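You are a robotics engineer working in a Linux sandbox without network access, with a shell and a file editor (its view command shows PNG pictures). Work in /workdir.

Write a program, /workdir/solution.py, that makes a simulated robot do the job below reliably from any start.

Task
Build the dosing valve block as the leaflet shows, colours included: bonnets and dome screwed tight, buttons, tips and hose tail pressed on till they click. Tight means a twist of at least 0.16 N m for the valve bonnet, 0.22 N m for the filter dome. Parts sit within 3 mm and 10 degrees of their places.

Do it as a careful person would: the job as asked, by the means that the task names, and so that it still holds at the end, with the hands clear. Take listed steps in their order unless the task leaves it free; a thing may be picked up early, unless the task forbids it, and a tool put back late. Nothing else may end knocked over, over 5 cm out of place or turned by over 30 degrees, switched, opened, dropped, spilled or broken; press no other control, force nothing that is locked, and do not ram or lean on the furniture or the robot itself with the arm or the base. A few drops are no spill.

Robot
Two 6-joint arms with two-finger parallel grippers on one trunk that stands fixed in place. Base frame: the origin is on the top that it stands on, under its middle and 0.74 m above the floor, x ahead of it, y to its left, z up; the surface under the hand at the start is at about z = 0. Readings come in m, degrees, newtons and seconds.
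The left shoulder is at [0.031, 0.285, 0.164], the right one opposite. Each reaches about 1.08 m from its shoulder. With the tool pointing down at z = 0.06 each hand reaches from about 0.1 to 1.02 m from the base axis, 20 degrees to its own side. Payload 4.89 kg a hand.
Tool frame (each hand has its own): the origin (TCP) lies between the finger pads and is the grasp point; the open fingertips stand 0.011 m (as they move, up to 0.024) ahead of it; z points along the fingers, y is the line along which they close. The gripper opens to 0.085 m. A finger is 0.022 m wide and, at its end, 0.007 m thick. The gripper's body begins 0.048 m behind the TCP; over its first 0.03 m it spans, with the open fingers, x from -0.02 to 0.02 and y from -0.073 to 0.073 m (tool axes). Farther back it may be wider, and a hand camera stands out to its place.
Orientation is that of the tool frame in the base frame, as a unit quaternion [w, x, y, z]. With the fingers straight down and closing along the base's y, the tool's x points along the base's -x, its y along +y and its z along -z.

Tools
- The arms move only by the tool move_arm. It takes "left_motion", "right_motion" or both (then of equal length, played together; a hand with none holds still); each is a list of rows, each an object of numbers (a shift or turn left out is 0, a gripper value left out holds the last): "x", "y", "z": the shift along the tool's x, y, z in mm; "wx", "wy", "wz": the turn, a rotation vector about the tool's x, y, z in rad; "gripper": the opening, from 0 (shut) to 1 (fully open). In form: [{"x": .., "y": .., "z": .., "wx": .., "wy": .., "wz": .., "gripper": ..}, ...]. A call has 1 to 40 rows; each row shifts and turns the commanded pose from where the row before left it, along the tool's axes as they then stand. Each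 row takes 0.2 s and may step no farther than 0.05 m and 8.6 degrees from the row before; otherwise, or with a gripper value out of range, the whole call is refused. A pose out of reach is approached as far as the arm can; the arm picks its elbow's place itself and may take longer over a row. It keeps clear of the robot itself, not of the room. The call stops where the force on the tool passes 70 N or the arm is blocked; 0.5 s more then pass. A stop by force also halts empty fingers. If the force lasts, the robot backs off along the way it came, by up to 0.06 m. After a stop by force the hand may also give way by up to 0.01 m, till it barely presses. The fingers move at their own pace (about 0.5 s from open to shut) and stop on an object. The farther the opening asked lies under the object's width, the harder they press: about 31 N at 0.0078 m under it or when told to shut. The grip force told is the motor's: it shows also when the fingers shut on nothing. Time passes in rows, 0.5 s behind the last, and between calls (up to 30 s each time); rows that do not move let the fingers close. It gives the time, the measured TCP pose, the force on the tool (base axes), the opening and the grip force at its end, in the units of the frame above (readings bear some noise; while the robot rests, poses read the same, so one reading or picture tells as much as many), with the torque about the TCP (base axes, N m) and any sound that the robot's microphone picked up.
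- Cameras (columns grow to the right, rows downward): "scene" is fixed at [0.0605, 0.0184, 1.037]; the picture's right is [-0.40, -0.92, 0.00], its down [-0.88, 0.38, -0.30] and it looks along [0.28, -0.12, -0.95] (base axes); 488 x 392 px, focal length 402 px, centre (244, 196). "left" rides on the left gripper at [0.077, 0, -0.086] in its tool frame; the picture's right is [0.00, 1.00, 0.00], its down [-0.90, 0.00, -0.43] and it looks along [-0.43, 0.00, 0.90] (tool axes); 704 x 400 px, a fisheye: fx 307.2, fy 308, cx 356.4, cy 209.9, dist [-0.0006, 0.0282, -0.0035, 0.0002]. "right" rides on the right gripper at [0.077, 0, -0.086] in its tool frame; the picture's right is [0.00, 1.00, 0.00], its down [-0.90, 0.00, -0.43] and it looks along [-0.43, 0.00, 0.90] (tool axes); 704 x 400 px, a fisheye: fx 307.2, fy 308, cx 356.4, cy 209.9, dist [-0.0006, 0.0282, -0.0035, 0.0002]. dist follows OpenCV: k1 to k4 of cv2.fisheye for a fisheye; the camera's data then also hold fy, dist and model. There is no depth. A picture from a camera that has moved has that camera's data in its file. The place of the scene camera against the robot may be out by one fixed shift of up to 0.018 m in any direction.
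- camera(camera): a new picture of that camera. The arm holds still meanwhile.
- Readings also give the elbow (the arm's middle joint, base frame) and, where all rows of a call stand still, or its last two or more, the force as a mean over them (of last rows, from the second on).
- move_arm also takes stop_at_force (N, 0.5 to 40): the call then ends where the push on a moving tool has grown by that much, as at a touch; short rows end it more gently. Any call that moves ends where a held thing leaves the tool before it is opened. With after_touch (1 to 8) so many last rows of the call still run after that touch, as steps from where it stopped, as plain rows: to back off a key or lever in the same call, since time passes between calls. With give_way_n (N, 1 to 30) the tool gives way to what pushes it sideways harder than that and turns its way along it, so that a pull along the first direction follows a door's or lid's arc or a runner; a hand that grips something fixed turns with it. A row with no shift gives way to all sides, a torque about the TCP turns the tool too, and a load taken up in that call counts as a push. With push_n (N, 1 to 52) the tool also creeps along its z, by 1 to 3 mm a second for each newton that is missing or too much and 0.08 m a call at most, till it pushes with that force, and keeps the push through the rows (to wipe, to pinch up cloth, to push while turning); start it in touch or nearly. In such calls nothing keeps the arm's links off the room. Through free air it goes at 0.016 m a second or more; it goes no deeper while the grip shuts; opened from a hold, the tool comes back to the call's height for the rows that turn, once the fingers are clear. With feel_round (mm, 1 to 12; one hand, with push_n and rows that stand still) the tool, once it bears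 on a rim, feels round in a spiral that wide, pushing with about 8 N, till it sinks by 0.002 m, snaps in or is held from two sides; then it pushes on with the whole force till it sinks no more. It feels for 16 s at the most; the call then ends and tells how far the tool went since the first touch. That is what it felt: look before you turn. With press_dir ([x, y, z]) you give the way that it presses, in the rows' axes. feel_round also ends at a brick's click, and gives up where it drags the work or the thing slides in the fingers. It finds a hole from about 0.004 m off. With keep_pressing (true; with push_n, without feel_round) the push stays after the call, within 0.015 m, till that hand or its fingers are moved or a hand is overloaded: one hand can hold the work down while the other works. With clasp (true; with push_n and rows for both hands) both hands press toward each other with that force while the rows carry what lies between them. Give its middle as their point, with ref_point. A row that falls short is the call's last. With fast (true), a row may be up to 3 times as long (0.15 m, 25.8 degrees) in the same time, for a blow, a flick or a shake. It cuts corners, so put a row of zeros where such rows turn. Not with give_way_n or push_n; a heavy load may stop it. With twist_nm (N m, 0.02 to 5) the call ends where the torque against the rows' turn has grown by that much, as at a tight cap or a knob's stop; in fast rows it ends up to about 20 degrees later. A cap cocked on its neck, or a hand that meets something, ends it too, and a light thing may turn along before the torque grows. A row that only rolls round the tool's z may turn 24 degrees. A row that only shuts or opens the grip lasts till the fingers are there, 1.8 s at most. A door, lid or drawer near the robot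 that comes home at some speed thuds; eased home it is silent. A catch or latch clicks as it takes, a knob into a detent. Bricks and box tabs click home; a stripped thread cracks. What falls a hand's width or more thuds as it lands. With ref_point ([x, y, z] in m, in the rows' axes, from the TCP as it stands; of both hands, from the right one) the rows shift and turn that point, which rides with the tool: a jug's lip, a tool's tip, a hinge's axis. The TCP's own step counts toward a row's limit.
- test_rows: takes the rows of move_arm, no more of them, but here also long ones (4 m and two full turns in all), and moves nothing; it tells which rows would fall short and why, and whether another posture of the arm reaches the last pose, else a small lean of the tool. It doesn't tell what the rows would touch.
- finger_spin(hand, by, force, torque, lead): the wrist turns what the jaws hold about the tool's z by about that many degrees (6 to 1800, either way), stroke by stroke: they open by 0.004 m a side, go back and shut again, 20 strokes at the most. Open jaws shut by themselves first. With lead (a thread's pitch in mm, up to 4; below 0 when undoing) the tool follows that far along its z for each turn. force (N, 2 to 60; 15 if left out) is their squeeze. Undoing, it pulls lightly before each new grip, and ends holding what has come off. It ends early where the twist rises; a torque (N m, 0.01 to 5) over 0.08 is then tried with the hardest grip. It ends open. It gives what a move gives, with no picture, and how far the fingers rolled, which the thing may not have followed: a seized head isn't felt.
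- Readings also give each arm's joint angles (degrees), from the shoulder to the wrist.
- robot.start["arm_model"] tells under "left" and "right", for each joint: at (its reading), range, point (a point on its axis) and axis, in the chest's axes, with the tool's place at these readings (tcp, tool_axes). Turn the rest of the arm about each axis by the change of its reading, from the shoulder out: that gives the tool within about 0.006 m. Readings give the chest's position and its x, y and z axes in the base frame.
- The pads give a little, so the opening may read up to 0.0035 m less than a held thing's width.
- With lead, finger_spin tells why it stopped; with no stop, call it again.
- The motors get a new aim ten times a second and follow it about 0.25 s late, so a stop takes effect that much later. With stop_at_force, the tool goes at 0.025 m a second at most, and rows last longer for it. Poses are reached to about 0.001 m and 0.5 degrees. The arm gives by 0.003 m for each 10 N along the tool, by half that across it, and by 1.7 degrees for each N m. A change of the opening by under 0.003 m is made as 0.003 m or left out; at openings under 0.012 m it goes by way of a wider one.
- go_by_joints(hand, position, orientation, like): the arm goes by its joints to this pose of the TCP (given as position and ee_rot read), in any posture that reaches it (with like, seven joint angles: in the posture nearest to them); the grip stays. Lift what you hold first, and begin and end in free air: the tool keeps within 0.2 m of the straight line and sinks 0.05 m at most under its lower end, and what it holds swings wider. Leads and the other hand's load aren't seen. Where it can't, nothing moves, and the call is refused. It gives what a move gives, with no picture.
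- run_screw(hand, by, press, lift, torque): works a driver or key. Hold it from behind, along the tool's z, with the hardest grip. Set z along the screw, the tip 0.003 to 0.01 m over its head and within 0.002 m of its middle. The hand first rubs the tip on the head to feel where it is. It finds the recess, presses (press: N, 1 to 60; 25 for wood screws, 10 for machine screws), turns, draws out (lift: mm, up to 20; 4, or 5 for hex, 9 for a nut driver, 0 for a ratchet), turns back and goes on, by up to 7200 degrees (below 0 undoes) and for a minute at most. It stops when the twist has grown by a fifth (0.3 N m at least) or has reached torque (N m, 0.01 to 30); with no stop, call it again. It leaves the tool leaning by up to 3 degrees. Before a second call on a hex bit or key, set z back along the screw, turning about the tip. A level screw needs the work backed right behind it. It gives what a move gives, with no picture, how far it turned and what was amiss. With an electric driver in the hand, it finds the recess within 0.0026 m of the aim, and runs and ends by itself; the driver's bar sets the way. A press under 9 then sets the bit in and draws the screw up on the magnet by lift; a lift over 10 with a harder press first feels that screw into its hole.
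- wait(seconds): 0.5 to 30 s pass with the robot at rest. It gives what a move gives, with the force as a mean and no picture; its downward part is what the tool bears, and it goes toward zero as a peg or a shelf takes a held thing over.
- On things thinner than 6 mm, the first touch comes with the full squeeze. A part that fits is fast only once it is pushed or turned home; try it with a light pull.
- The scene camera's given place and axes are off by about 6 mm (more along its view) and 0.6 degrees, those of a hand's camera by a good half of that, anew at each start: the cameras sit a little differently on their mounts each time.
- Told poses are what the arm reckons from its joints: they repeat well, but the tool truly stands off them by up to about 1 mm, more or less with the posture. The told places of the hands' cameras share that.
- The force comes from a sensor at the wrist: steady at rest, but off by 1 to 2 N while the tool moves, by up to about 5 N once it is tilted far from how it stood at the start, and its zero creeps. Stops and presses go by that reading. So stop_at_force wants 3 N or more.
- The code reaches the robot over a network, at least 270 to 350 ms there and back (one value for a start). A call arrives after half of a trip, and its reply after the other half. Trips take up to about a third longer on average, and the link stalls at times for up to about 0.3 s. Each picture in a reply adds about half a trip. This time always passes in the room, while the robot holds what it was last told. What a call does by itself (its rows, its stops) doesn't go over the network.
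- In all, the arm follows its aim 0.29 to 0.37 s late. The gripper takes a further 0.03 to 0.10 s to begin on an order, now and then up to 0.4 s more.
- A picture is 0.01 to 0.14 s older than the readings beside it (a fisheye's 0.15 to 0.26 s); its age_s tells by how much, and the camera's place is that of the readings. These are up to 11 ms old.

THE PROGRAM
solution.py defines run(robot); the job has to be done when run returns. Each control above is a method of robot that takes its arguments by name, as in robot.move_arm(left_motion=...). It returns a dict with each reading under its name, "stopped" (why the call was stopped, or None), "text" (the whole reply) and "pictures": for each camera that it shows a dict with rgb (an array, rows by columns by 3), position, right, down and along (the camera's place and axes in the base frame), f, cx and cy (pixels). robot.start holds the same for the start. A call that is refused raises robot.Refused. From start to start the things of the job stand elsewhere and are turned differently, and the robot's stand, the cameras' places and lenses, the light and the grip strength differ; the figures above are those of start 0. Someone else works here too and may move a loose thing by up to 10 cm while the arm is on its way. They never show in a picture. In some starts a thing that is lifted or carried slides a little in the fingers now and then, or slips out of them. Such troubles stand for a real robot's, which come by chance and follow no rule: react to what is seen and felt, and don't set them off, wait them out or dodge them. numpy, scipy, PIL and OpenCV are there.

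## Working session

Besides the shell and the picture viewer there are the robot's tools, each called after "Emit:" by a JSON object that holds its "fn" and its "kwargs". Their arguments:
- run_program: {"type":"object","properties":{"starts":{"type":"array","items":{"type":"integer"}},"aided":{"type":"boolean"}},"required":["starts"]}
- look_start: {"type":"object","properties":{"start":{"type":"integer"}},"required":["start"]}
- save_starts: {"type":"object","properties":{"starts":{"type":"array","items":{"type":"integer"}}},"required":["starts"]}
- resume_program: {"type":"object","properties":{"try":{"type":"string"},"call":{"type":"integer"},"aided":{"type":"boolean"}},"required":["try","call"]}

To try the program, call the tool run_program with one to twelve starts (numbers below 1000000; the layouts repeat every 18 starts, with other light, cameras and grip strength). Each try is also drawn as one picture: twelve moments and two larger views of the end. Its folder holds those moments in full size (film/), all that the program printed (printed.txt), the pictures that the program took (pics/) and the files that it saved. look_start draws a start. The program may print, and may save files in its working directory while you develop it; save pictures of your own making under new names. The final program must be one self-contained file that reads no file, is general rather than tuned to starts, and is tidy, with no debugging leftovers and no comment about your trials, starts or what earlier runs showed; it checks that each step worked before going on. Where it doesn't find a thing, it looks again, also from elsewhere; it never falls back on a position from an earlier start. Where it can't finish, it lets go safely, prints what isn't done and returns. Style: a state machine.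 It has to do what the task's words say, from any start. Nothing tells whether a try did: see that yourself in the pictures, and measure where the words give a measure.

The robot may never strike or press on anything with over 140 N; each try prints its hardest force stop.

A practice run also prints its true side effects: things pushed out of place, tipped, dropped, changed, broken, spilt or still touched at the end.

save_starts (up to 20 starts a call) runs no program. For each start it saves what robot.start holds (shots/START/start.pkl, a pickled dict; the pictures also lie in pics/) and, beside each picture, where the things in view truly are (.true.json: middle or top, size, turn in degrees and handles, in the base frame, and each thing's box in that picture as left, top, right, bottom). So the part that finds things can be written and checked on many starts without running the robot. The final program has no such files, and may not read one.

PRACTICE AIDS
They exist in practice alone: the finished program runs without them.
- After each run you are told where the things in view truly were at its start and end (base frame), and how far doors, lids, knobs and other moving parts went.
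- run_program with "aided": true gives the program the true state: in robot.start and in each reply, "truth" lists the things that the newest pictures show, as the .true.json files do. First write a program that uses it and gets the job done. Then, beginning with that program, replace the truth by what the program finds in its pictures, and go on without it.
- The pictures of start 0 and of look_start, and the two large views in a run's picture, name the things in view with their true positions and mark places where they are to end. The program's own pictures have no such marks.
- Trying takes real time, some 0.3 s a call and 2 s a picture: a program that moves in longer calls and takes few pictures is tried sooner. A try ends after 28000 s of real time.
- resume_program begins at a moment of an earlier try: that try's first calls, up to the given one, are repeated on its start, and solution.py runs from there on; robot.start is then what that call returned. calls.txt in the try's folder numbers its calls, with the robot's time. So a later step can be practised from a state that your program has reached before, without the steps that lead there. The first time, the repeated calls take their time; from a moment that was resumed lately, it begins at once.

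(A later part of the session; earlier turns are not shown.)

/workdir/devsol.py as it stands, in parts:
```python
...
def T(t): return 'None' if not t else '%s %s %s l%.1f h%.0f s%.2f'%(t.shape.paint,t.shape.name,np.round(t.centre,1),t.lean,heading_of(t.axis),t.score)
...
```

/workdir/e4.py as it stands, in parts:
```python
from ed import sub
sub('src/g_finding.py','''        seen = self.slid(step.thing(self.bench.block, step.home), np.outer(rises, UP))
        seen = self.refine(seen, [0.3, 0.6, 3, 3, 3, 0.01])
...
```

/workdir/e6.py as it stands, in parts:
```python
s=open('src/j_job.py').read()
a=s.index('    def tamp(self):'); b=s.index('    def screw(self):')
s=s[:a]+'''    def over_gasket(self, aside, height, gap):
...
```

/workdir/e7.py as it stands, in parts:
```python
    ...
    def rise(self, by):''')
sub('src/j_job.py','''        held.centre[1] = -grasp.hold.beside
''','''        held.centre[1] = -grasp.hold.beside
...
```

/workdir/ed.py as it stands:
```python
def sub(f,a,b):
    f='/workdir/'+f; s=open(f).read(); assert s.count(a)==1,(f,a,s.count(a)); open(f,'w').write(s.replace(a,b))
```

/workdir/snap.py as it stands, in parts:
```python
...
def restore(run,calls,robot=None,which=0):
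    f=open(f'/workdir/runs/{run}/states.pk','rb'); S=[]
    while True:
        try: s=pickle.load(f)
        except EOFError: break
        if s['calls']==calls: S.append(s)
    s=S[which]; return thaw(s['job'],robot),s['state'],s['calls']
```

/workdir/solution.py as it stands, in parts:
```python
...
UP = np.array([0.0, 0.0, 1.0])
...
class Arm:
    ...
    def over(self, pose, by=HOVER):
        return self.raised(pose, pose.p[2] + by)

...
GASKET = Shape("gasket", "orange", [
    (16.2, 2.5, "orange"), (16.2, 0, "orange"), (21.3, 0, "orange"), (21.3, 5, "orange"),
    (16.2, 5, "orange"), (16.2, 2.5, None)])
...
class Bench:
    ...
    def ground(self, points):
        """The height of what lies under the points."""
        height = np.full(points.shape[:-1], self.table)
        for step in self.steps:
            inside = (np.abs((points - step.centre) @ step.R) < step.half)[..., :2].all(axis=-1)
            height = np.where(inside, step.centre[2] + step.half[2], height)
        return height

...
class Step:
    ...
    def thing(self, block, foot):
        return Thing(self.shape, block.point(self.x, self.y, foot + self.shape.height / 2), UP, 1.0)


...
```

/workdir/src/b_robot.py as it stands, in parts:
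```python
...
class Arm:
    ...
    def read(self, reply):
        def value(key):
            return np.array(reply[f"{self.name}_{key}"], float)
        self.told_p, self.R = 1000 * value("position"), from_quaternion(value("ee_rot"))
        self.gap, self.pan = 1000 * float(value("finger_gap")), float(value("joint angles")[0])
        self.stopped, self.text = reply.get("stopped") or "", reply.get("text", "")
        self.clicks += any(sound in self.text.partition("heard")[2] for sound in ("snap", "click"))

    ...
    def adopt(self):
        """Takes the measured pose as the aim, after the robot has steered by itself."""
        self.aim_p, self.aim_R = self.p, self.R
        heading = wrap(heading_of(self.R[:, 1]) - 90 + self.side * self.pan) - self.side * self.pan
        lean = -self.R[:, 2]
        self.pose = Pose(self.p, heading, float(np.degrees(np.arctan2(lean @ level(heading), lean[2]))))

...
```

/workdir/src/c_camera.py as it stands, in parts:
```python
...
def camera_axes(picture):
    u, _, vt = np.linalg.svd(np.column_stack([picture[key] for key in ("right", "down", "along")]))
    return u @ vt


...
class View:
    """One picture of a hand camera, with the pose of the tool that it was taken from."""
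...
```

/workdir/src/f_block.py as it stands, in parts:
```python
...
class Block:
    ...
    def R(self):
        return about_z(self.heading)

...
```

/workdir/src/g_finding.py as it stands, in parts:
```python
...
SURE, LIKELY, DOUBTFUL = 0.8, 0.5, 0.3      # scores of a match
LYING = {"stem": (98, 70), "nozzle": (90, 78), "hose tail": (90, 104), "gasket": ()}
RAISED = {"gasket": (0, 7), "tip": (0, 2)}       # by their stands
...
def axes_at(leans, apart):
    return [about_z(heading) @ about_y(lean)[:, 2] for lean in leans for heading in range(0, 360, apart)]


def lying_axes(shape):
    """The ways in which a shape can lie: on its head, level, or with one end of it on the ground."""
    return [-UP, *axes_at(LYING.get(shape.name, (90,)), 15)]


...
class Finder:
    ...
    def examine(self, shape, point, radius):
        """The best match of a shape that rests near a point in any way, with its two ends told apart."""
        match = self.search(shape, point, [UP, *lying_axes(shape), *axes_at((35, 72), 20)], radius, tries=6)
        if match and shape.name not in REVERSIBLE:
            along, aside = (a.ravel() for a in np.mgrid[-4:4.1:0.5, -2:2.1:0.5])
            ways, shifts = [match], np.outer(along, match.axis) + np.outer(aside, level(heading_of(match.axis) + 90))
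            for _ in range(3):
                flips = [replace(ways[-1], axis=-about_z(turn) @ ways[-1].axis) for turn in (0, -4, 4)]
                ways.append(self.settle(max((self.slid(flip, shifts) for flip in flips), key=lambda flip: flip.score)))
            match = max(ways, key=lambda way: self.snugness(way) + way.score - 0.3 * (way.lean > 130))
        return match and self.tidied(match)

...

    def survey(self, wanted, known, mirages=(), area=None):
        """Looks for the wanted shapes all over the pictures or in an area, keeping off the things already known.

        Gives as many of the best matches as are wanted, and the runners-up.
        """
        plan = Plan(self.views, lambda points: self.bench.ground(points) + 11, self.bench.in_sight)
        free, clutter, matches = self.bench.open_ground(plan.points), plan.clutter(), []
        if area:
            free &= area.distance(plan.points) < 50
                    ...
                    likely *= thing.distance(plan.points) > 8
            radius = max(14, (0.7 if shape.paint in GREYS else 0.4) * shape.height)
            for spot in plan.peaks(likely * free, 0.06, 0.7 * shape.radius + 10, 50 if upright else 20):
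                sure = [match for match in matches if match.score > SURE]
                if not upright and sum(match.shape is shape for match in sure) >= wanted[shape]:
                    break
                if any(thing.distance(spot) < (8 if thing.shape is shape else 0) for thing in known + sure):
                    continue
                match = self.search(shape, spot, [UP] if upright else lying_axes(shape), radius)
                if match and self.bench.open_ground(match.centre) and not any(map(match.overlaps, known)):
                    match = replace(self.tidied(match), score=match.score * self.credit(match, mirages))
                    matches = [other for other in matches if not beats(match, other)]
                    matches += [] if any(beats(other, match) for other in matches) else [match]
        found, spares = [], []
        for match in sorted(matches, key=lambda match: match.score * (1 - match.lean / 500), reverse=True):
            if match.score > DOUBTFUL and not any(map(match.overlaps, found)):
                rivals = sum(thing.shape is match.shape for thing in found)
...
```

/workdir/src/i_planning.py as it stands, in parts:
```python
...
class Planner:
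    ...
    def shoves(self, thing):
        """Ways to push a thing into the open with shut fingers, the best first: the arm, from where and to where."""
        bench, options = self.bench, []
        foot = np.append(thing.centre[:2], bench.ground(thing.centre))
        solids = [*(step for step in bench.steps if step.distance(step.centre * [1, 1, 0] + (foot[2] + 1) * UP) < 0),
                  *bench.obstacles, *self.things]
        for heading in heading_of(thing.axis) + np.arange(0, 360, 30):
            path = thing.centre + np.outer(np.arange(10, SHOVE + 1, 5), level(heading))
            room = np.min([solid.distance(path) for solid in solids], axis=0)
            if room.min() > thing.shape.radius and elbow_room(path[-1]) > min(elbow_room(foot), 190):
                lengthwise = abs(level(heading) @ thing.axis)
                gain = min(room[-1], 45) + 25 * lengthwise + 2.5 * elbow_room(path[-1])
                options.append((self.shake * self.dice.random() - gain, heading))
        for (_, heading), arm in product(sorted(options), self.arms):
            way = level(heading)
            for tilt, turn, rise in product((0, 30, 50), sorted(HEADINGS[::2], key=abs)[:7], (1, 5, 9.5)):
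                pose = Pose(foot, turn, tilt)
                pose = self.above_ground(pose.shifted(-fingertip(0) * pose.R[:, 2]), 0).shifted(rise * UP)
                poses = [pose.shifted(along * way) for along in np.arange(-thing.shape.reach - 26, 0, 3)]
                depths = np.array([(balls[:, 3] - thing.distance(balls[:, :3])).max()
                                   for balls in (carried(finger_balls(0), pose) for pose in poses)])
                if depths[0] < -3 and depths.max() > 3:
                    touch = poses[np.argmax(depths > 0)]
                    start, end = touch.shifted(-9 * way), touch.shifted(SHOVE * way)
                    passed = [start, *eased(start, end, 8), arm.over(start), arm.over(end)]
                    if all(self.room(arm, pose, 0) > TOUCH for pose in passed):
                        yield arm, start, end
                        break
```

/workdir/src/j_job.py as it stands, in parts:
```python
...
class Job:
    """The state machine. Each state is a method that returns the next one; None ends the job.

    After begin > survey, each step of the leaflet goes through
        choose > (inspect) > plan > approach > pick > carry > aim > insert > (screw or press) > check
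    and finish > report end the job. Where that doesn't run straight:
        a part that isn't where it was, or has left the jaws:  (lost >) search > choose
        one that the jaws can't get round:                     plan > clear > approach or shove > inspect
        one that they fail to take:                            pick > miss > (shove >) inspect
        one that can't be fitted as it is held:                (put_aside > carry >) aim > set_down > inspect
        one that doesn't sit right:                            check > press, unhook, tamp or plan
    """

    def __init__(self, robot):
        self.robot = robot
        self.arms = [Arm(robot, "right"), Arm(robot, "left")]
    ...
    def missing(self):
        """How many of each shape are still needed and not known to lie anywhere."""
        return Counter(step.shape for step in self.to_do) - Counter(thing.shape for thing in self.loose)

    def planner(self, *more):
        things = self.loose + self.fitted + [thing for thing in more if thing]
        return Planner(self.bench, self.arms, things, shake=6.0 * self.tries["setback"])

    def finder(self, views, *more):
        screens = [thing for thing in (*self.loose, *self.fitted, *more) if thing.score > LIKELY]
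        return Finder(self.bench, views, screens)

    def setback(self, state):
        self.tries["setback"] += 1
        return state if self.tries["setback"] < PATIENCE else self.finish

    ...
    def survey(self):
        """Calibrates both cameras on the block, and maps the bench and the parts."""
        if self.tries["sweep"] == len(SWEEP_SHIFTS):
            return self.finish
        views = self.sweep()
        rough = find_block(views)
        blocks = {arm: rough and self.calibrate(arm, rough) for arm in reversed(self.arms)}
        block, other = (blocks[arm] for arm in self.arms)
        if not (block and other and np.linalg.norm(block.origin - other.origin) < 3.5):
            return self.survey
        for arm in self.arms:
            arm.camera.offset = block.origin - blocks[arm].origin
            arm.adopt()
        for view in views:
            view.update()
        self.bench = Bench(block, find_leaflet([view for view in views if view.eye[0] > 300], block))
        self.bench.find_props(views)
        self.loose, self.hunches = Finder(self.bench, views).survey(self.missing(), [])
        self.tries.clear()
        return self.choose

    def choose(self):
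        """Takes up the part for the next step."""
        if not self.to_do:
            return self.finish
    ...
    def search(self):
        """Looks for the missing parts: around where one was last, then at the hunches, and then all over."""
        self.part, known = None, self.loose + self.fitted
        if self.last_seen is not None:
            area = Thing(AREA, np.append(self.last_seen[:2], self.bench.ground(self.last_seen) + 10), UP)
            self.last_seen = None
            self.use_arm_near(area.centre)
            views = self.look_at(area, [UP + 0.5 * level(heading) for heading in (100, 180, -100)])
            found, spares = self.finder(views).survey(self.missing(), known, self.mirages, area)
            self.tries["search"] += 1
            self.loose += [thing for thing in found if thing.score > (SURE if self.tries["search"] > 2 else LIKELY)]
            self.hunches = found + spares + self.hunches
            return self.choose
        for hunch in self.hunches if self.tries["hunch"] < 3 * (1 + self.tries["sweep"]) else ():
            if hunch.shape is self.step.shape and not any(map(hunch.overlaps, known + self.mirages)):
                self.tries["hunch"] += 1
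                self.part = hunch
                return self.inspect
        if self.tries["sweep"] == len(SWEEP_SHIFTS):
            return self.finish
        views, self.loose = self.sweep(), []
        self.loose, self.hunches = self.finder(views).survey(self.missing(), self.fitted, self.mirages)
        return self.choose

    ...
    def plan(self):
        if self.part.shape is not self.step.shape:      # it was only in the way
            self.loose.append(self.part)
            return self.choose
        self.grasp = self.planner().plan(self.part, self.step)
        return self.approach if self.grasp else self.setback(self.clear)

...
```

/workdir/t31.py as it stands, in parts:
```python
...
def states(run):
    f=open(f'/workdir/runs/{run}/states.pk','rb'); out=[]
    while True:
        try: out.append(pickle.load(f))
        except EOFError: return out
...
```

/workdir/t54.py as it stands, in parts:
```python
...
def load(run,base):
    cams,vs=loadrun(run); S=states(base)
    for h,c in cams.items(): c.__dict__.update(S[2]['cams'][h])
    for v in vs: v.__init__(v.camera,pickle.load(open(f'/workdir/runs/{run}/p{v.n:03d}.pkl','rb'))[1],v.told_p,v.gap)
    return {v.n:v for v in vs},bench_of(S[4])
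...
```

View /workdir/v/a.png

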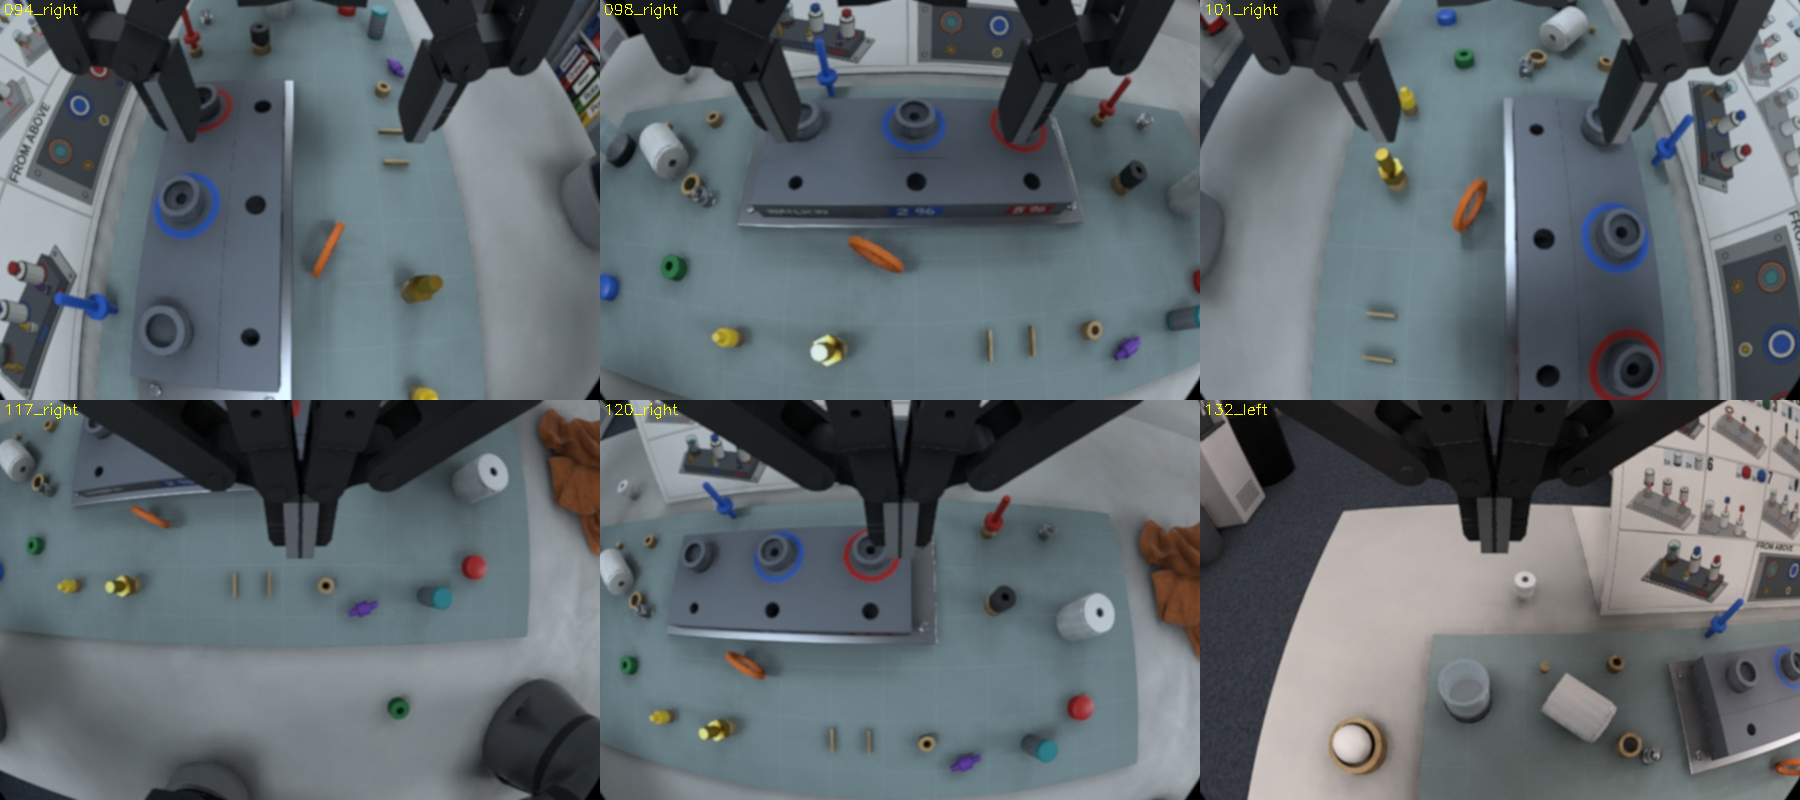

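```bash
cd /workdir; cp -r src src_033; python - <<'E'
from ed import sub
f='src/g_finding.py'
sub(f,'''"hose tail": (90, 104), "gasket": ()}''','''"hose tail": (90, 104)}
PROPPED = (35, 55, 72)      # leans of a part that rests against something''')
sub(f,'''def lying_axes(shape):
    """The ways in which a shape can lie: on its head, level, or with one end of it on the ground."""
    return [-UP, *axes_at(LYING.get(shape.name, (90,)), 15)]
''','''def lying_axes(shape, propped):
    """The ways in which a shape can lie: on its head, level, with one end on the ground and, if asked, propped up."""
    return [-UP, *axes_at(LYING.get(shape.name, (90,)), 15), *axes_at(PROPPED if propped else (), 20)]


def on_edge(thing):
    return thing.shape is GASKET and thing.lean > 40
''')
sub(f,'''[UP, *lying_axes(shape), *axes_at((35, 72), 20)]''','''[UP, *lying_axes(shape, propped=True)]''')
sub(f,'''mirages=(), area=None):''','''mirages=(), area=None, propped=False):''')
sub(f,'''[UP] if upright else lying_axes(shape), radius)''','''[UP] if upright else lying_axes(shape, propped), radius)''')
f='src/i_planning.py'
sub(f,'''        """Ways to push a thing into the open with shut fingers, the best first: the arm, from where and to where."""
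        bench, options = self.bench, []
        foot = np.append(thing.centre[:2], bench.ground(thing.centre))
''','''        """Ways to push a thing into the open with shut fingers, the best first: the arm, from where and to where.

        A ring on its edge is pushed at its top, so that it tips over.
        """
        bench, options = self.bench, []
        foot = np.append(thing.centre[:2], bench.ground(thing.centre))
        rises = np.array([1, 5, 9.5]) + on_edge(thing) * (2 * (thing.centre[2] - foot[2]) - 14)
''')
sub(f,'''[:7], (1, 5, 9.5)):''','''[:7], rises):''')
f='src/j_job.py'
sub(f,'''        self.loose, self.hunches = self.finder(views).survey(self.missing(), self.fitted, self.mirages)
''','''        self.loose, self.hunches = self.finder(views).survey(self.missing(), self.fitted, self.mirages,
                                                             propped=self.tries["sweep"] > 1)
''')
sub(f,'''            return self.choose
        self.grasp = self.planner().plan(self.part, self.step)
''','''            return self.choose
        if on_edge(self.part):
            return self.setback(self.shove)
        self.grasp = self.planner().plan(self.part, self.step)
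''')
sub(f,'''plan > clear > approach or shove > inspect''','''plan > (clear >) approach or shove > inspect''')
E
awk 'length>120' src/*.py; echo "STOP=1" > cfg.py; cp devsol.py solution.py
```

```text
(no output)
```

Emit:
{"fn": "run_program", "kwargs": {"starts": [500014], "aided": true}}

```text
start 500014: the program ran to its end; ended at 175 s after 80 calls; force stops 0; side effects: none; picture: runs/036_start500014/film.png
truly, at the start (base frame, m): valve seat middle [0.305, 0.215, 0.016], turned -90.0 degrees; blue valve stem middle [0.492, 0.086, 0.045], turned -128.0 degrees; valve spring middle [0.372, 0.196, 0.019], turned -159.0 degrees; white nozzle middle [0.555, 0.3, 0.018], turned 137.0 degrees; valve seat middle [0.124, -0.217, 0.007], turned -159.0 degrees; red valve stem middle [0.465, -0.205, 0.045], turned -90.0 degrees; valve spring middle [0.465, -0.275, 0.019], turned -90.0 degrees; black nozzle middle [0.385, -0.205, 0.027], turned -90.0 degrees; inlet filter middle [0.245, -0.239, 0.03], turned 87.0 degrees; bowl gasket middle [0.255, -0.065, 0.019], turned -90.0 degrees; valve bonnet middle [0.402, 0.276, 0.029], turned -124.0 degrees; blue valve button middle [0.275, 0.305, 0.017], turned -90.0 degrees; yellow metering tip middle [0.255, 0.145, 0.026], turned -90.0 degrees; valve bonnet middle [0.365, -0.295, 0.035], turned -90.0 degrees; red valve button middle [0.275, -0.295, 0.017], turned -90.0 degrees; purple metering tip middle [0.232, -0.172, 0.016], turned 110.0 degrees
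truly, at the end (base frame, m): valve seat middle [0.305, 0.215, 0.016], turned -90.0 degrees; blue valve stem middle [0.492, 0.086, 0.045], turned -128.0 degrees; valve spring middle [0.372, 0.196, 0.019], turned -159.0 degrees; white nozzle middle [0.555, 0.3, 0.018], turned 137.0 degrees; valve seat middle [0.124, -0.217, 0.007], turned -159.0 degrees; red valve stem middle [0.465, -0.205, 0.045], turned -90.0 degrees; valve spring middle [0.465, -0.275, 0.019], turned -90.0 degrees; black nozzle middle [0.385, -0.205, 0.027], turned -90.0 degrees; inlet filter middle [0.245, -0.239, 0.03], turned 87.0 degrees; bowl gasket middle [0.425, 0.096, 0.046], turned -15.0 degrees; valve bonnet middle [0.421, 0.261, 0.029], turned -39.0 degrees; blue valve button middle [0.275, 0.305, 0.017], turned -90.0 degrees; yellow metering tip middle [0.255, 0.145, 0.026], turned -90.0 degrees; valve bonnet middle [0.365, -0.295, 0.035], turned -90.0 degrees; red valve button middle [0.275, -0.295, 0.017], turned -90.0 degrees; purple metering tip middle [0.233, -0.172, 0.016], turned 21.0 degrees
done 1 t175 cpu24
```

```bash
cd /workdir; cat dev.py | head -60; python - <<'E'
import pickle
f=open('runs/036_start500014/states.pk','rb')
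while True:
    try: s=pickle.load(f)
    except EOFError: break
    print(s['calls'],s['state'])
E
sed -n 55,70p runs/036_start500014/calls.txt | tr '\n' ';'; echo;  sed -n 55,70p runs/035_start500014/calls.txt | tr '\n' ';'
```

```text
import sys,os,pickle,glob,json,time
import numpy as np
np.set_printoptions(suppress=True,linewidth=200,precision=2)
LOG=None
def log(*a):
    global LOG
    if LOG is None: LOG=open('log.txt','w')
    print(*a,file=LOG,flush=True)
class Rec:
    """wraps the robot: logs calls and saves pictures"""
    def __init__(s,robot): s.r=robot; s.start=robot.start; s.Refused=robot.Refused; s.last=robot.start; s.n=0; s.calls=0; s.tag=''; s.t0=time.time()
    def _note(s,name,kw,r):
        s.calls+=1
        if 'left_position' in r: s.last=r
        h=kw.get('hand') or ('left' if 'left_motion' in kw else 'right')
        if name=='test_rows' and 'every row' not in r['text']: log(f'#{s.calls} TEST',r['text'][:300])
        if name in('camera','test_rows'): return
        o={k:v for k,v in kw.items() if not k.endswith('motion') and k!='hand'}
        extra=[l for l in r.get('text','').split('\n') if l.strip() and not any(l.startswith(p) for p in('time_s','left_','right_','chest'))]
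        extra=[l for l in extra if 'joints allow' not in l and not l.startswith('stopped')]; st=(r['stopped'] or '').replace('the force on the tool changed by as much as was asked','TOUCH').split('; the commanded')[0]
        log(f"#{s.calls} {time.time()-s.t0:.0f}/{r['time_s']:.0f}s {name[:6]} {h[0]}",np.round(np.array(r[h+'_position'])*1000,1),'F',np.round(r[h+'_force'],1),'Tz %.2f'%r[h+'_wrist_torque'][2],'g %.1f/%.0f'%(r[h+'_finger_gap']*1000,r[h+'_gripper_force']),o or '',st,' | '.join(extra)[:400])
    def camera(s,camera):
        r=s.r.camera(camera=camera); s.n+=1; s._note('camera',{},r)
        pickle.dump((camera,r['pictures'][camera],{k:v for k,v in s.last.items() if k not in('pictures','truth')},s.tag,r.get('truth')),open(f'p{s.n:03d}.pkl','wb')); log(f'#{s.calls} pic {s.n}',s.tag); return r
    def __getattr__(s,name):
        f=getattr(s.r,name)
        def g(**kw):
            r=f(**kw); s._note(name,kw,r); return r
        return g
0 begin
2 survey
56 choose
56 plan
56 approach
62 pick
65 carry
67 aim
68 insert
75 check
80 tick_off
55 103.4 s camera;56 108.7 s move_arm;57 130.1 s test_rows;58 131.4 s move_arm;59 133.2 s move_arm;60 137.7 s move_arm;61 138.0 s test_rows;62 138.3 s camera;63 142.6 s move_arm;64 144.9 s move_arm;65 146.9 s move_arm;66 147.3 s test_rows;67 152.3 s move_arm;68 152.6 s camera;69 155.7 s move_arm;70 157.6 s move_arm;
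55 103.5 s camera;56 108.8 s move_arm;57 133.1 s test_rows;58 134.3 s move_arm;59 136.2 s move_arm;60 140.6 s move_arm;61 141.1 s test_rows;62 141.4 s camera;63 145.7 s move_arm;64 148.0 s move_arm;65 150.0 s move_arm;66 150.4 s test_rows;67 153.3 s move_arm;68 155.1 s move_arm;69 155.4 s test_rows;70 156.7 s move_arm;
```

```bash
cd /workdir; cat > cfg.py <<'E'
STOP=1
RESUME=('036_start500014',67)
def BEFORE(job,R):
    job.arm.read(R.start); job.arm.adopt(); log(R.start.get('stopped'),job.arm.p,job.arm.gap); return job.lost
E
```

```text
(no output)
```

Emit:
{"fn": "resume_program", "kwargs": {"try": "035_start500014", "call": 67, "aided": true}}

```text
start 500014: the program ran to its end; ended at 274 s after 61 calls; force stops 0; side effects: none; picture: runs/037_start500014/film.png
truly, at the start (base frame, m): valve seat middle [0.305, 0.215, 0.016], turned -90.0 degrees; blue valve stem middle [0.492, 0.086, 0.045], turned -128.0 degrees; valve spring middle [0.372, 0.196, 0.019], turned -159.0 degrees; white nozzle middle [0.555, 0.3, 0.018], turned 137.0 degrees; valve seat middle [0.124, -0.217, 0.007], turned -159.0 degrees; red valve stem middle [0.465, -0.205, 0.045], turned -90.0 degrees; valve spring middle [0.465, -0.275, 0.019], turned -90.0 degrees; black nozzle middle [0.385, -0.205, 0.027], turned -90.0 degrees; inlet filter middle [0.245, -0.239, 0.03], turned 87.0 degrees; bowl gasket middle [0.255, -0.065, 0.019], turned -90.0 degrees; valve bonnet middle [0.402, 0.276, 0.029], turned -124.0 degrees; blue valve button middle [0.275, 0.305, 0.017], turned -90.0 degrees; yellow metering tip middle [0.255, 0.145, 0.026], turned -90.0 degrees; valve bonnet middle [0.365, -0.295, 0.035], turned -90.0 degrees; red valve button middle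 [0.275, -0.295, 0.017], turned -90.0 degrees; purple metering tip middle [0.232, -0.172, 0.016], turned 110.0 degrees
truly, at the end (base frame, m): valve seat middle [0.305, 0.215, 0.016], turned -90.0 degrees; blue valve stem middle [0.492, 0.086, 0.045], turned -128.0 degrees; valve spring middle [0.372, 0.196, 0.019], turned -159.0 degrees; white nozzle middle [0.555, 0.3, 0.018], turned 137.0 degrees; valve seat middle [0.124, -0.217, 0.007], turned -159.0 degrees; red valve stem middle [0.465, -0.205, 0.045], turned -90.0 degrees; valve spring middle [0.465, -0.275, 0.019], turned -90.0 degrees; black nozzle middle [0.385, -0.205, 0.027], turned -90.0 degrees; bowl gasket middle [0.425, 0.095, 0.046], turned -179.0 degrees; valve bonnet middle [0.421, 0.261, 0.029], turned -39.0 degrees; blue valve button middle [0.275, 0.305, 0.017], turned -90.0 degrees; yellow metering tip middle [0.255, 0.145, 0.026], turned -90.0 degrees; valve bonnet middle [0.365, -0.295, 0.035], turned -90.0 degrees; purple metering tip middle [0.233, -0.172, 0.016], turned 21.0 degrees; filter dome middle [0.435, 0.355, 0.037], turned -90.0 degrees; hose tail middle [0.255, 0.065, 0.032], turned -90.0 degrees
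done 1 t274 cpu11 0:lost 0:search 0:plan 0:shove
```

```bash
cd /workdir; cut -c1-220 runs/037_start500014/log.txt | grep -v "^#.* pic" | head -120
```

```text
resumed ('036_start500014', 67) aim
stopped in row 10 (right hand): the held thing left the tool; the commanded pose is now the measured one [352.1  30.8 141.7] 5.2
== lost gasket (left) 
#68 5/155s move_a r [352.1  31.  161.5] F [ 0.3 -0.2 -0.1] Tz 0.00 g 5.2/0   
== search gasket (left) {'setback': 1}
#70 7/157s move_a r [352.2  31.1 161.5] F [ 0.3 -0.1 -0.3] Tz 0.00 g 5.2/0   
#71 9/159s move_a r [352.2  31.  161.5] F [ 0.3 -0.2 -0.3] Tz 0.01 g 84.8/0   
#72 14/162s move_a r [342.8  11.  153.4] F [ 0.2 -0.2  0.4] Tz 0.02 g 84.8/0   
#75 21/167s move_a r [348.3  16.5 152.4] F [ 0.2 -0.6 -0.1] Tz -0.02 g 84.8/0   
#78 28/172s move_a r [342.   23.5 152.6] F [ 0.8 -0.2  0. ] Tz -0.01 g 84.8/0   
    survey 
      orange gasket [322.   34.2  29.9] l89.9 h152 s1.08 cpu0.6
== choose gasket (left) {'setback': 1, 'search': 1}
== inspect gasket (left) {'setback': 1, 'search': 1}
#81 37/178s move_a r [339.1  34.   72.4] F [1.2 0.1 0. ] Tz -0.02 g 84.8/0   
#84 44/182s move_a r [310.1  41.1  73.9] F [ 0.4 -0.1 -0.6] Tz 0.02 g 84.8/0   
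#87 55/189s move_a r [333.5  27.6  73.6] F [0.9 0.  0. ] Tz 0.00 g 84.8/0   
    examine orange gasket [322.1  34.   30.4] l89.6 h-28 s1.17 snug 0.47 n3 cpu4.1
== plan gasket (left) {'setback': 1, 'search': 1}
     NO PLAN cpu0.0
== shove gasket (left) {'setback': 2, 'search': 1}
#90 69/196s move_a r [333.7  27.3 112.5] F [ 1.1 -0.4 -0.6] Tz -0.01 g 84.8/0   
#91 72/198s move_a r [333.8  27.3 112.4] F [ 1.  -0.4 -0.3] Tz -0.01 g 0.0/30   
#92 80/203s move_a r [345.1  21.9 113.3] F [ 0.3 -0.1  0.1] Tz -0.01 g 0.0/30   
#94 87/207s move_a r [345.8  21.9  68.2] F [0.  0.  0.8] Tz 0.00 g 0.0/30 {'stop_at_force': 4.5}  
#95 95/211s move_a r [315.7  37.   67.7] F [ 0.9 -0.1  0. ] Tz 0.01 g 0.0/30 {'stop_at_force': 4.5}  
#96 98/213s move_a r [315.8  37.7 113.2] F [ 0.5  0.1 -0.3] Tz 0.00 g 0.0/29   
== inspect gasket (left) {'setback': 2, 'search': 1}
#98 100/214s move_a r [315.8  37.8 113.1] F [ 0.3 -0.3  0. ] Tz 0.00 g 0.0/29   
#99 104/217s move_a r [315.8  37.8 113. ] F [ 0.4  0.  -0.1] Tz 0.00 g 85.2/0   
#100 106/219s move_a r [316.3  45.6  73.3] F [0.8 0.3 0.5] Tz -0.01 g 85.2/0   
#103 116/226s move_a r [312.1  38.1  73.8] F [ 1.1 -0.3  0. ] Tz -0.02 g 85.2/0   
#106 132/234s move_a r [288.   52.   73.6] F [ 0.1 -0.2  0. ] Tz 0.06 g 85.2/0   
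    examine orange gasket [299.6  46.8  11.1] l0.0 h175 s1.33 snug 0.53 n3 cpu3.9
== plan gasket (left) {'setback': 2, 'search': 1}
     right [303.9  63.   33.9] h-15 t0.0 open 21 > [424.8 111.6  86.4] h0 t0.0  cpu0.1
== approach gasket (left) {'setback': 2, 'search': 1}
#109 146/240s move_a r [288.1  52.4  79. ] F [ 0.1  0.1 -0.8] Tz 0.03 g 85.2/0   
#110 149/242s move_a r [288.1  52.4  78.9] F [ 0.1 -0.2 -0.7] Tz 0.05 g 21.2/0   
#111 152/245s move_a r [304.   62.9  78.7] F [ 0.1 -0.4  0.1] Tz 0.01 g 21.2/0   
    follow orange gasket [299.6  46.8  11.1] l0.0 h167 s1.35 d[ 0. -0. -0.] snug 0.71 cpu0.0
== pick gasket (left) {'setback': 2, 'search': 1}
#114 160/250s move_a r [304.1  63.3  33.8] F [ 0.2 -0.2  0.8] Tz 0.03 g 21.2/0 {'stop_at_force': 4.5}  
#115 165/251s move_a r [304.1  63.2  34. ] F [ 0.3 -0.6  0.5] Tz 0.00 g 9.2/23   
#116 172/253s move_a r [304.   63.2  79.2] F [ 0.  -0.2 -0.7] Tz -0.01 g 9.2/23   
== carry gasket (left) {'setback': 2, 'search': 1}
#118 183/258s move_a r [424.9 111.4 108.7] F [0.3 0.  0.5] Tz 0.03 g 9.2/24   
== aim gasket (left) {'setback': 2, 'search': 1}
    in_hand gasket d[-0.3 -0.1 -0.1] turn[-0.   0.1 -0. ] s1.22 snug 0.37 cpu0.1
    block_now [425.14   4.64  42.63] 0.09 snug 0.60 cpu0.0
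== insert gasket (left) {'setback': 2, 'search': 1}
#120 193/261s move_a r [425.  111.4  90.5] F [ 0.7 -0.2  0.3] Tz 0.00 g 9.2/24 {'stop_at_force': 4.5}  
#121 199/263s move_a r [424.9 111.1  85.1] F [0.5 0.1 1.5] Tz 0.02 g 9.2/23 {'stop_at_force': 4.5} stopped in row 4 (right hand): TOUCH 
#122 205/264s move_a r [424.8 111.   85.1] F [0.3 0.  0.6] Tz 0.02 g 17.6/0   
#123 208/267s move_a r [424.7 110.9 134.7] F [ 0.5  0.  -0.5] Tz -0.01 g 17.6/0   
== check gasket (left) {'setback': 2, 'search': 1, 'insert': 1}
#125 211/268s move_a r [424.7 110.9 134.6] F [ 0.5  0.  -0.6] Tz -0.01 g 17.6/0   
#126 214/270s move_a r [424.6 110.9 134.7] F [ 0.2 -0.3 -0.3] Tz -0.01 g 84.8/0   
#127 218/274s move_a r [411.4  95.   89.1] F [-0.4 -0.2  0.1] Tz 0.06 g 84.8/0   
    in_place gasket (left) [ 0.  -0.2 -0.3] lean 2.6 s1.18 snug 0.59 cpu0.4
== tick_off gasket (left) {'setback': 2, 'search': 1, 'insert': 1, 'check': 1}
```

```bash
cd /workdir; export OMP_NUM_THREADS=1 OPENBLAS_NUM_THREADS=1; cat > t93.py <<'E'
import sys,glob,json,time,cv2,pickle
exec(open('devsol.py').read())
job,n,c=restore('036_start500014',67)
views=[]
for name in ['107_right','110_right','114_right','117_right','120_right','124_right','132_left','135_left','138_left','141_left','145_left','148_left']:
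    pic=json.load(open(f'runs/035_start500014/pics/{name}.json')); pic['rgb']=cv2.imread(f'runs/035_start500014/pics/{name}.png')[...,::-1].copy()
    arm=[a for a in job.arms if a.name in name][0]; cam=arm.camera
    R=camera_axes(pic)@cam.told_R.T
    views.append(View(cam,pic,1000*np.array(pic['position'])-R@cam.told_p,0))
job.loose=[]
for propped in (False,True):
    t=time.process_time()
    found,sp=job.finder(views).survey(job.missing(),[],[],propped=propped)
    print(propped,'cpu',time.process_time()-t)
    for f in found: print('  ',T(f))
E
timeout 280 python t93.py; rm -f log.txt
```

```text
False cpu 15.882021033000001
   yellow tip [255.4 143.5  24.3] l0.0 h63 s1.40
   red button [ 274.  -295.    17.5] l0.0 h43 s1.34
   blue button [274.1 304.   16.1] l0.0 h-100 s1.33
   white bonnet [ 364.3 -295.    34.7] l0.0 h-110 s1.31
   green seat [304.8 214.   15.6] l0.0 h-54 s1.23
   brass hose tail [255.1  63.9  31.6] l0.0 h128 s1.13
   teal filter [ 243.9 -239.4   29.6] l0.0 h93 s1.07
   black dome [434.1 354.3  37.2] l1.5 h-140 s1.00
   black nozzle [ 384.3 -205.9   26.5] l3.8 h112 s1.00
   green seat [ 122.7 -217.8    6.8] l0.0 h-18 s0.95
   red stem [ 463.9 -205.1   44.6] l0.0 h-171 s0.94
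   steel spring [371.5 196.1  19.2] l4.5 h52 s0.92
   blue stem [491.6  86.7  44.6] l0.0 h-113 s0.88
   white nozzle [553.9 300.1  17.1] l0.0 h-152 s0.87
   orange gasket [321.6  33.6  32.4] l89.9 h151 s0.99
   steel spring [ 464.5 -274.    19.2] l4.9 h-25 s0.81
   white bonnet [420.2 260.1  28.8] l89.1 h-129 s0.96
   purple tip [ 232.2 -172.    15.8] l91.0 h109 s0.80
True cpu 20.834031910999997
   yellow tip [255.4 143.5  24.3] l0.0 h63 s1.40
   red button [ 274.  -295.    17.5] l0.0 h43 s1.34
   blue button [274.1 304.   16.1] l0.0 h-100 s1.33
   white bonnet [ 364.3 -295.    34.7] l0.0 h-110 s1.31
   green seat [304.8 214.   15.6] l0.0 h-54 s1.23
   brass hose tail [255.1  63.9  31.6] l0.0 h128 s1.13
   teal filter [ 243.9 -239.4   29.6] l0.0 h93 s1.07
   black dome [434.1 354.3  37.2] l1.5 h-140 s1.00
   black nozzle [ 384.3 -205.9   26.5] l3.8 h112 s1.00
   green seat [ 122.7 -217.8    6.8] l0.0 h-18 s0.95
   red stem [ 463.9 -205.1   44.6] l0.0 h-171 s0.94
   steel spring [371.5 196.1  19.2] l4.5 h52 s0.92
   blue stem [491.6  86.7  44.6] l0.0 h-113 s0.88
   white nozzle [553.9 300.1  17.1] l0.0 h-152 s0.87
   orange gasket [321.6  33.6  32.4] l89.9 h151 s0.99
   steel spring [ 464.5 -274.    19.2] l4.9 h-25 s0.81
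   white bonnet [420.2 260.1  28.8] l89.1 h-129 s0.96
   purple tip [ 232.2 -172.    15.8] l91.0 h109 s0.80
```

```bash
cd /workdir; : > cfg.py; cat src/*.py > solution.py; cp solution.py good_038.py; awk 'length>120' solution.py; python -c "import solution"; diff good_033.py good_038.py; grep -nE "open\(|pickle|truth|imwrite|import " solution.py
```

```text
997c997,998
< LYING = {"stem": (98, 70), "nozzle": (90, 78), "hose tail": (90, 104), "gasket": ()}
---
> LYING = {"stem": (98, 70), "nozzle": (90, 78), "hose tail": (90, 104)}
> PROPPED = (35, 55, 72)      # leans of a part that rests against something
1013,1015c1014,1020
< def lying_axes(shape):
<     """The ways in which a shape can lie: on its head, level, or with one end of it on the ground."""
<     return [-UP, *axes_at(LYING.get(shape.name, (90,)), 15)]
---
> def lying_axes(shape, propped):
>     """The ways in which a shape can lie: on its head, level, with one end on the ground and, if asked, propped up."""
>     return [-UP, *axes_at(LYING.get(shape.name, (90,)), 15), *axes_at(PROPPED if propped else (), 20)]
> 
> 
> def on_edge(thing):
>     return thing.shape is GASKET and thing.lean > 40
1139c1144
<         match = self.search(shape, point, [UP, *lying_axes(shape), *axes_at((35, 72), 20)], radius, tries=6)
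---
>         match = self.search(shape, point, [UP, *lying_axes(shape, propped=True)], radius, tries=6)
1192c1197
<     def survey(self, wanted, known, mirages=(), area=None):
---
>     def survey(self, wanted, known, mirages=(), area=None, propped=False):
1214c1219
<                 match = self.search(shape, spot, [UP] if upright else lying_axes(shape), radius)
---
>                 match = self.search(shape, spot, [UP] if upright else lying_axes(shape, propped), radius)
1590c1595,1598
<         """Ways to push a thing into the open with shut fingers, the best first: the arm, from where and to where."""
---
>         """Ways to push a thing into the open with shut fingers, the best first: the arm, from where and to where.
> 
>         A ring on its edge is pushed at its top, so that it tips over.
>         """
1592a1601
>         rises = np.array([1, 5, 9.5]) + on_edge(thing) * (2 * (thing.centre[2] - foot[2]) - 14)
1604c1613
<             for tilt, turn, rise in product((0, 30, 50), sorted(HEADINGS[::2], key=abs)[:7], (1, 5, 9.5)):
---
>             for tilt, turn, rise in product((0, 30, 50), sorted(HEADINGS[::2], key=abs)[:7], rises):
1639c1648
<         one that the jaws can't get round:                     plan > clear > approach or shove > inspect
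---
>         one that the jaws can't get round:                     plan > (clear >) approach or shove > inspect
1866c1875,1876
<         self.loose, self.hunches = self.finder(views).survey(self.missing(), self.fitted, self.mirages)
---
>         self.loose, self.hunches = self.finder(views).survey(self.missing(), self.fitted, self.mirages,
>                                                              propped=self.tries["sweep"] > 1)
1874a1885,1886
>         if on_edge(self.part):
>             return self.setback(self.shove)
8:import heapq
9:import re
10:from collections import Counter
11:from dataclasses import dataclass, replace
12:from functools import lru_cache
13:from itertools import islice, product
15:import cv2
16:import numpy as np
17:from scipy import ndimage
```

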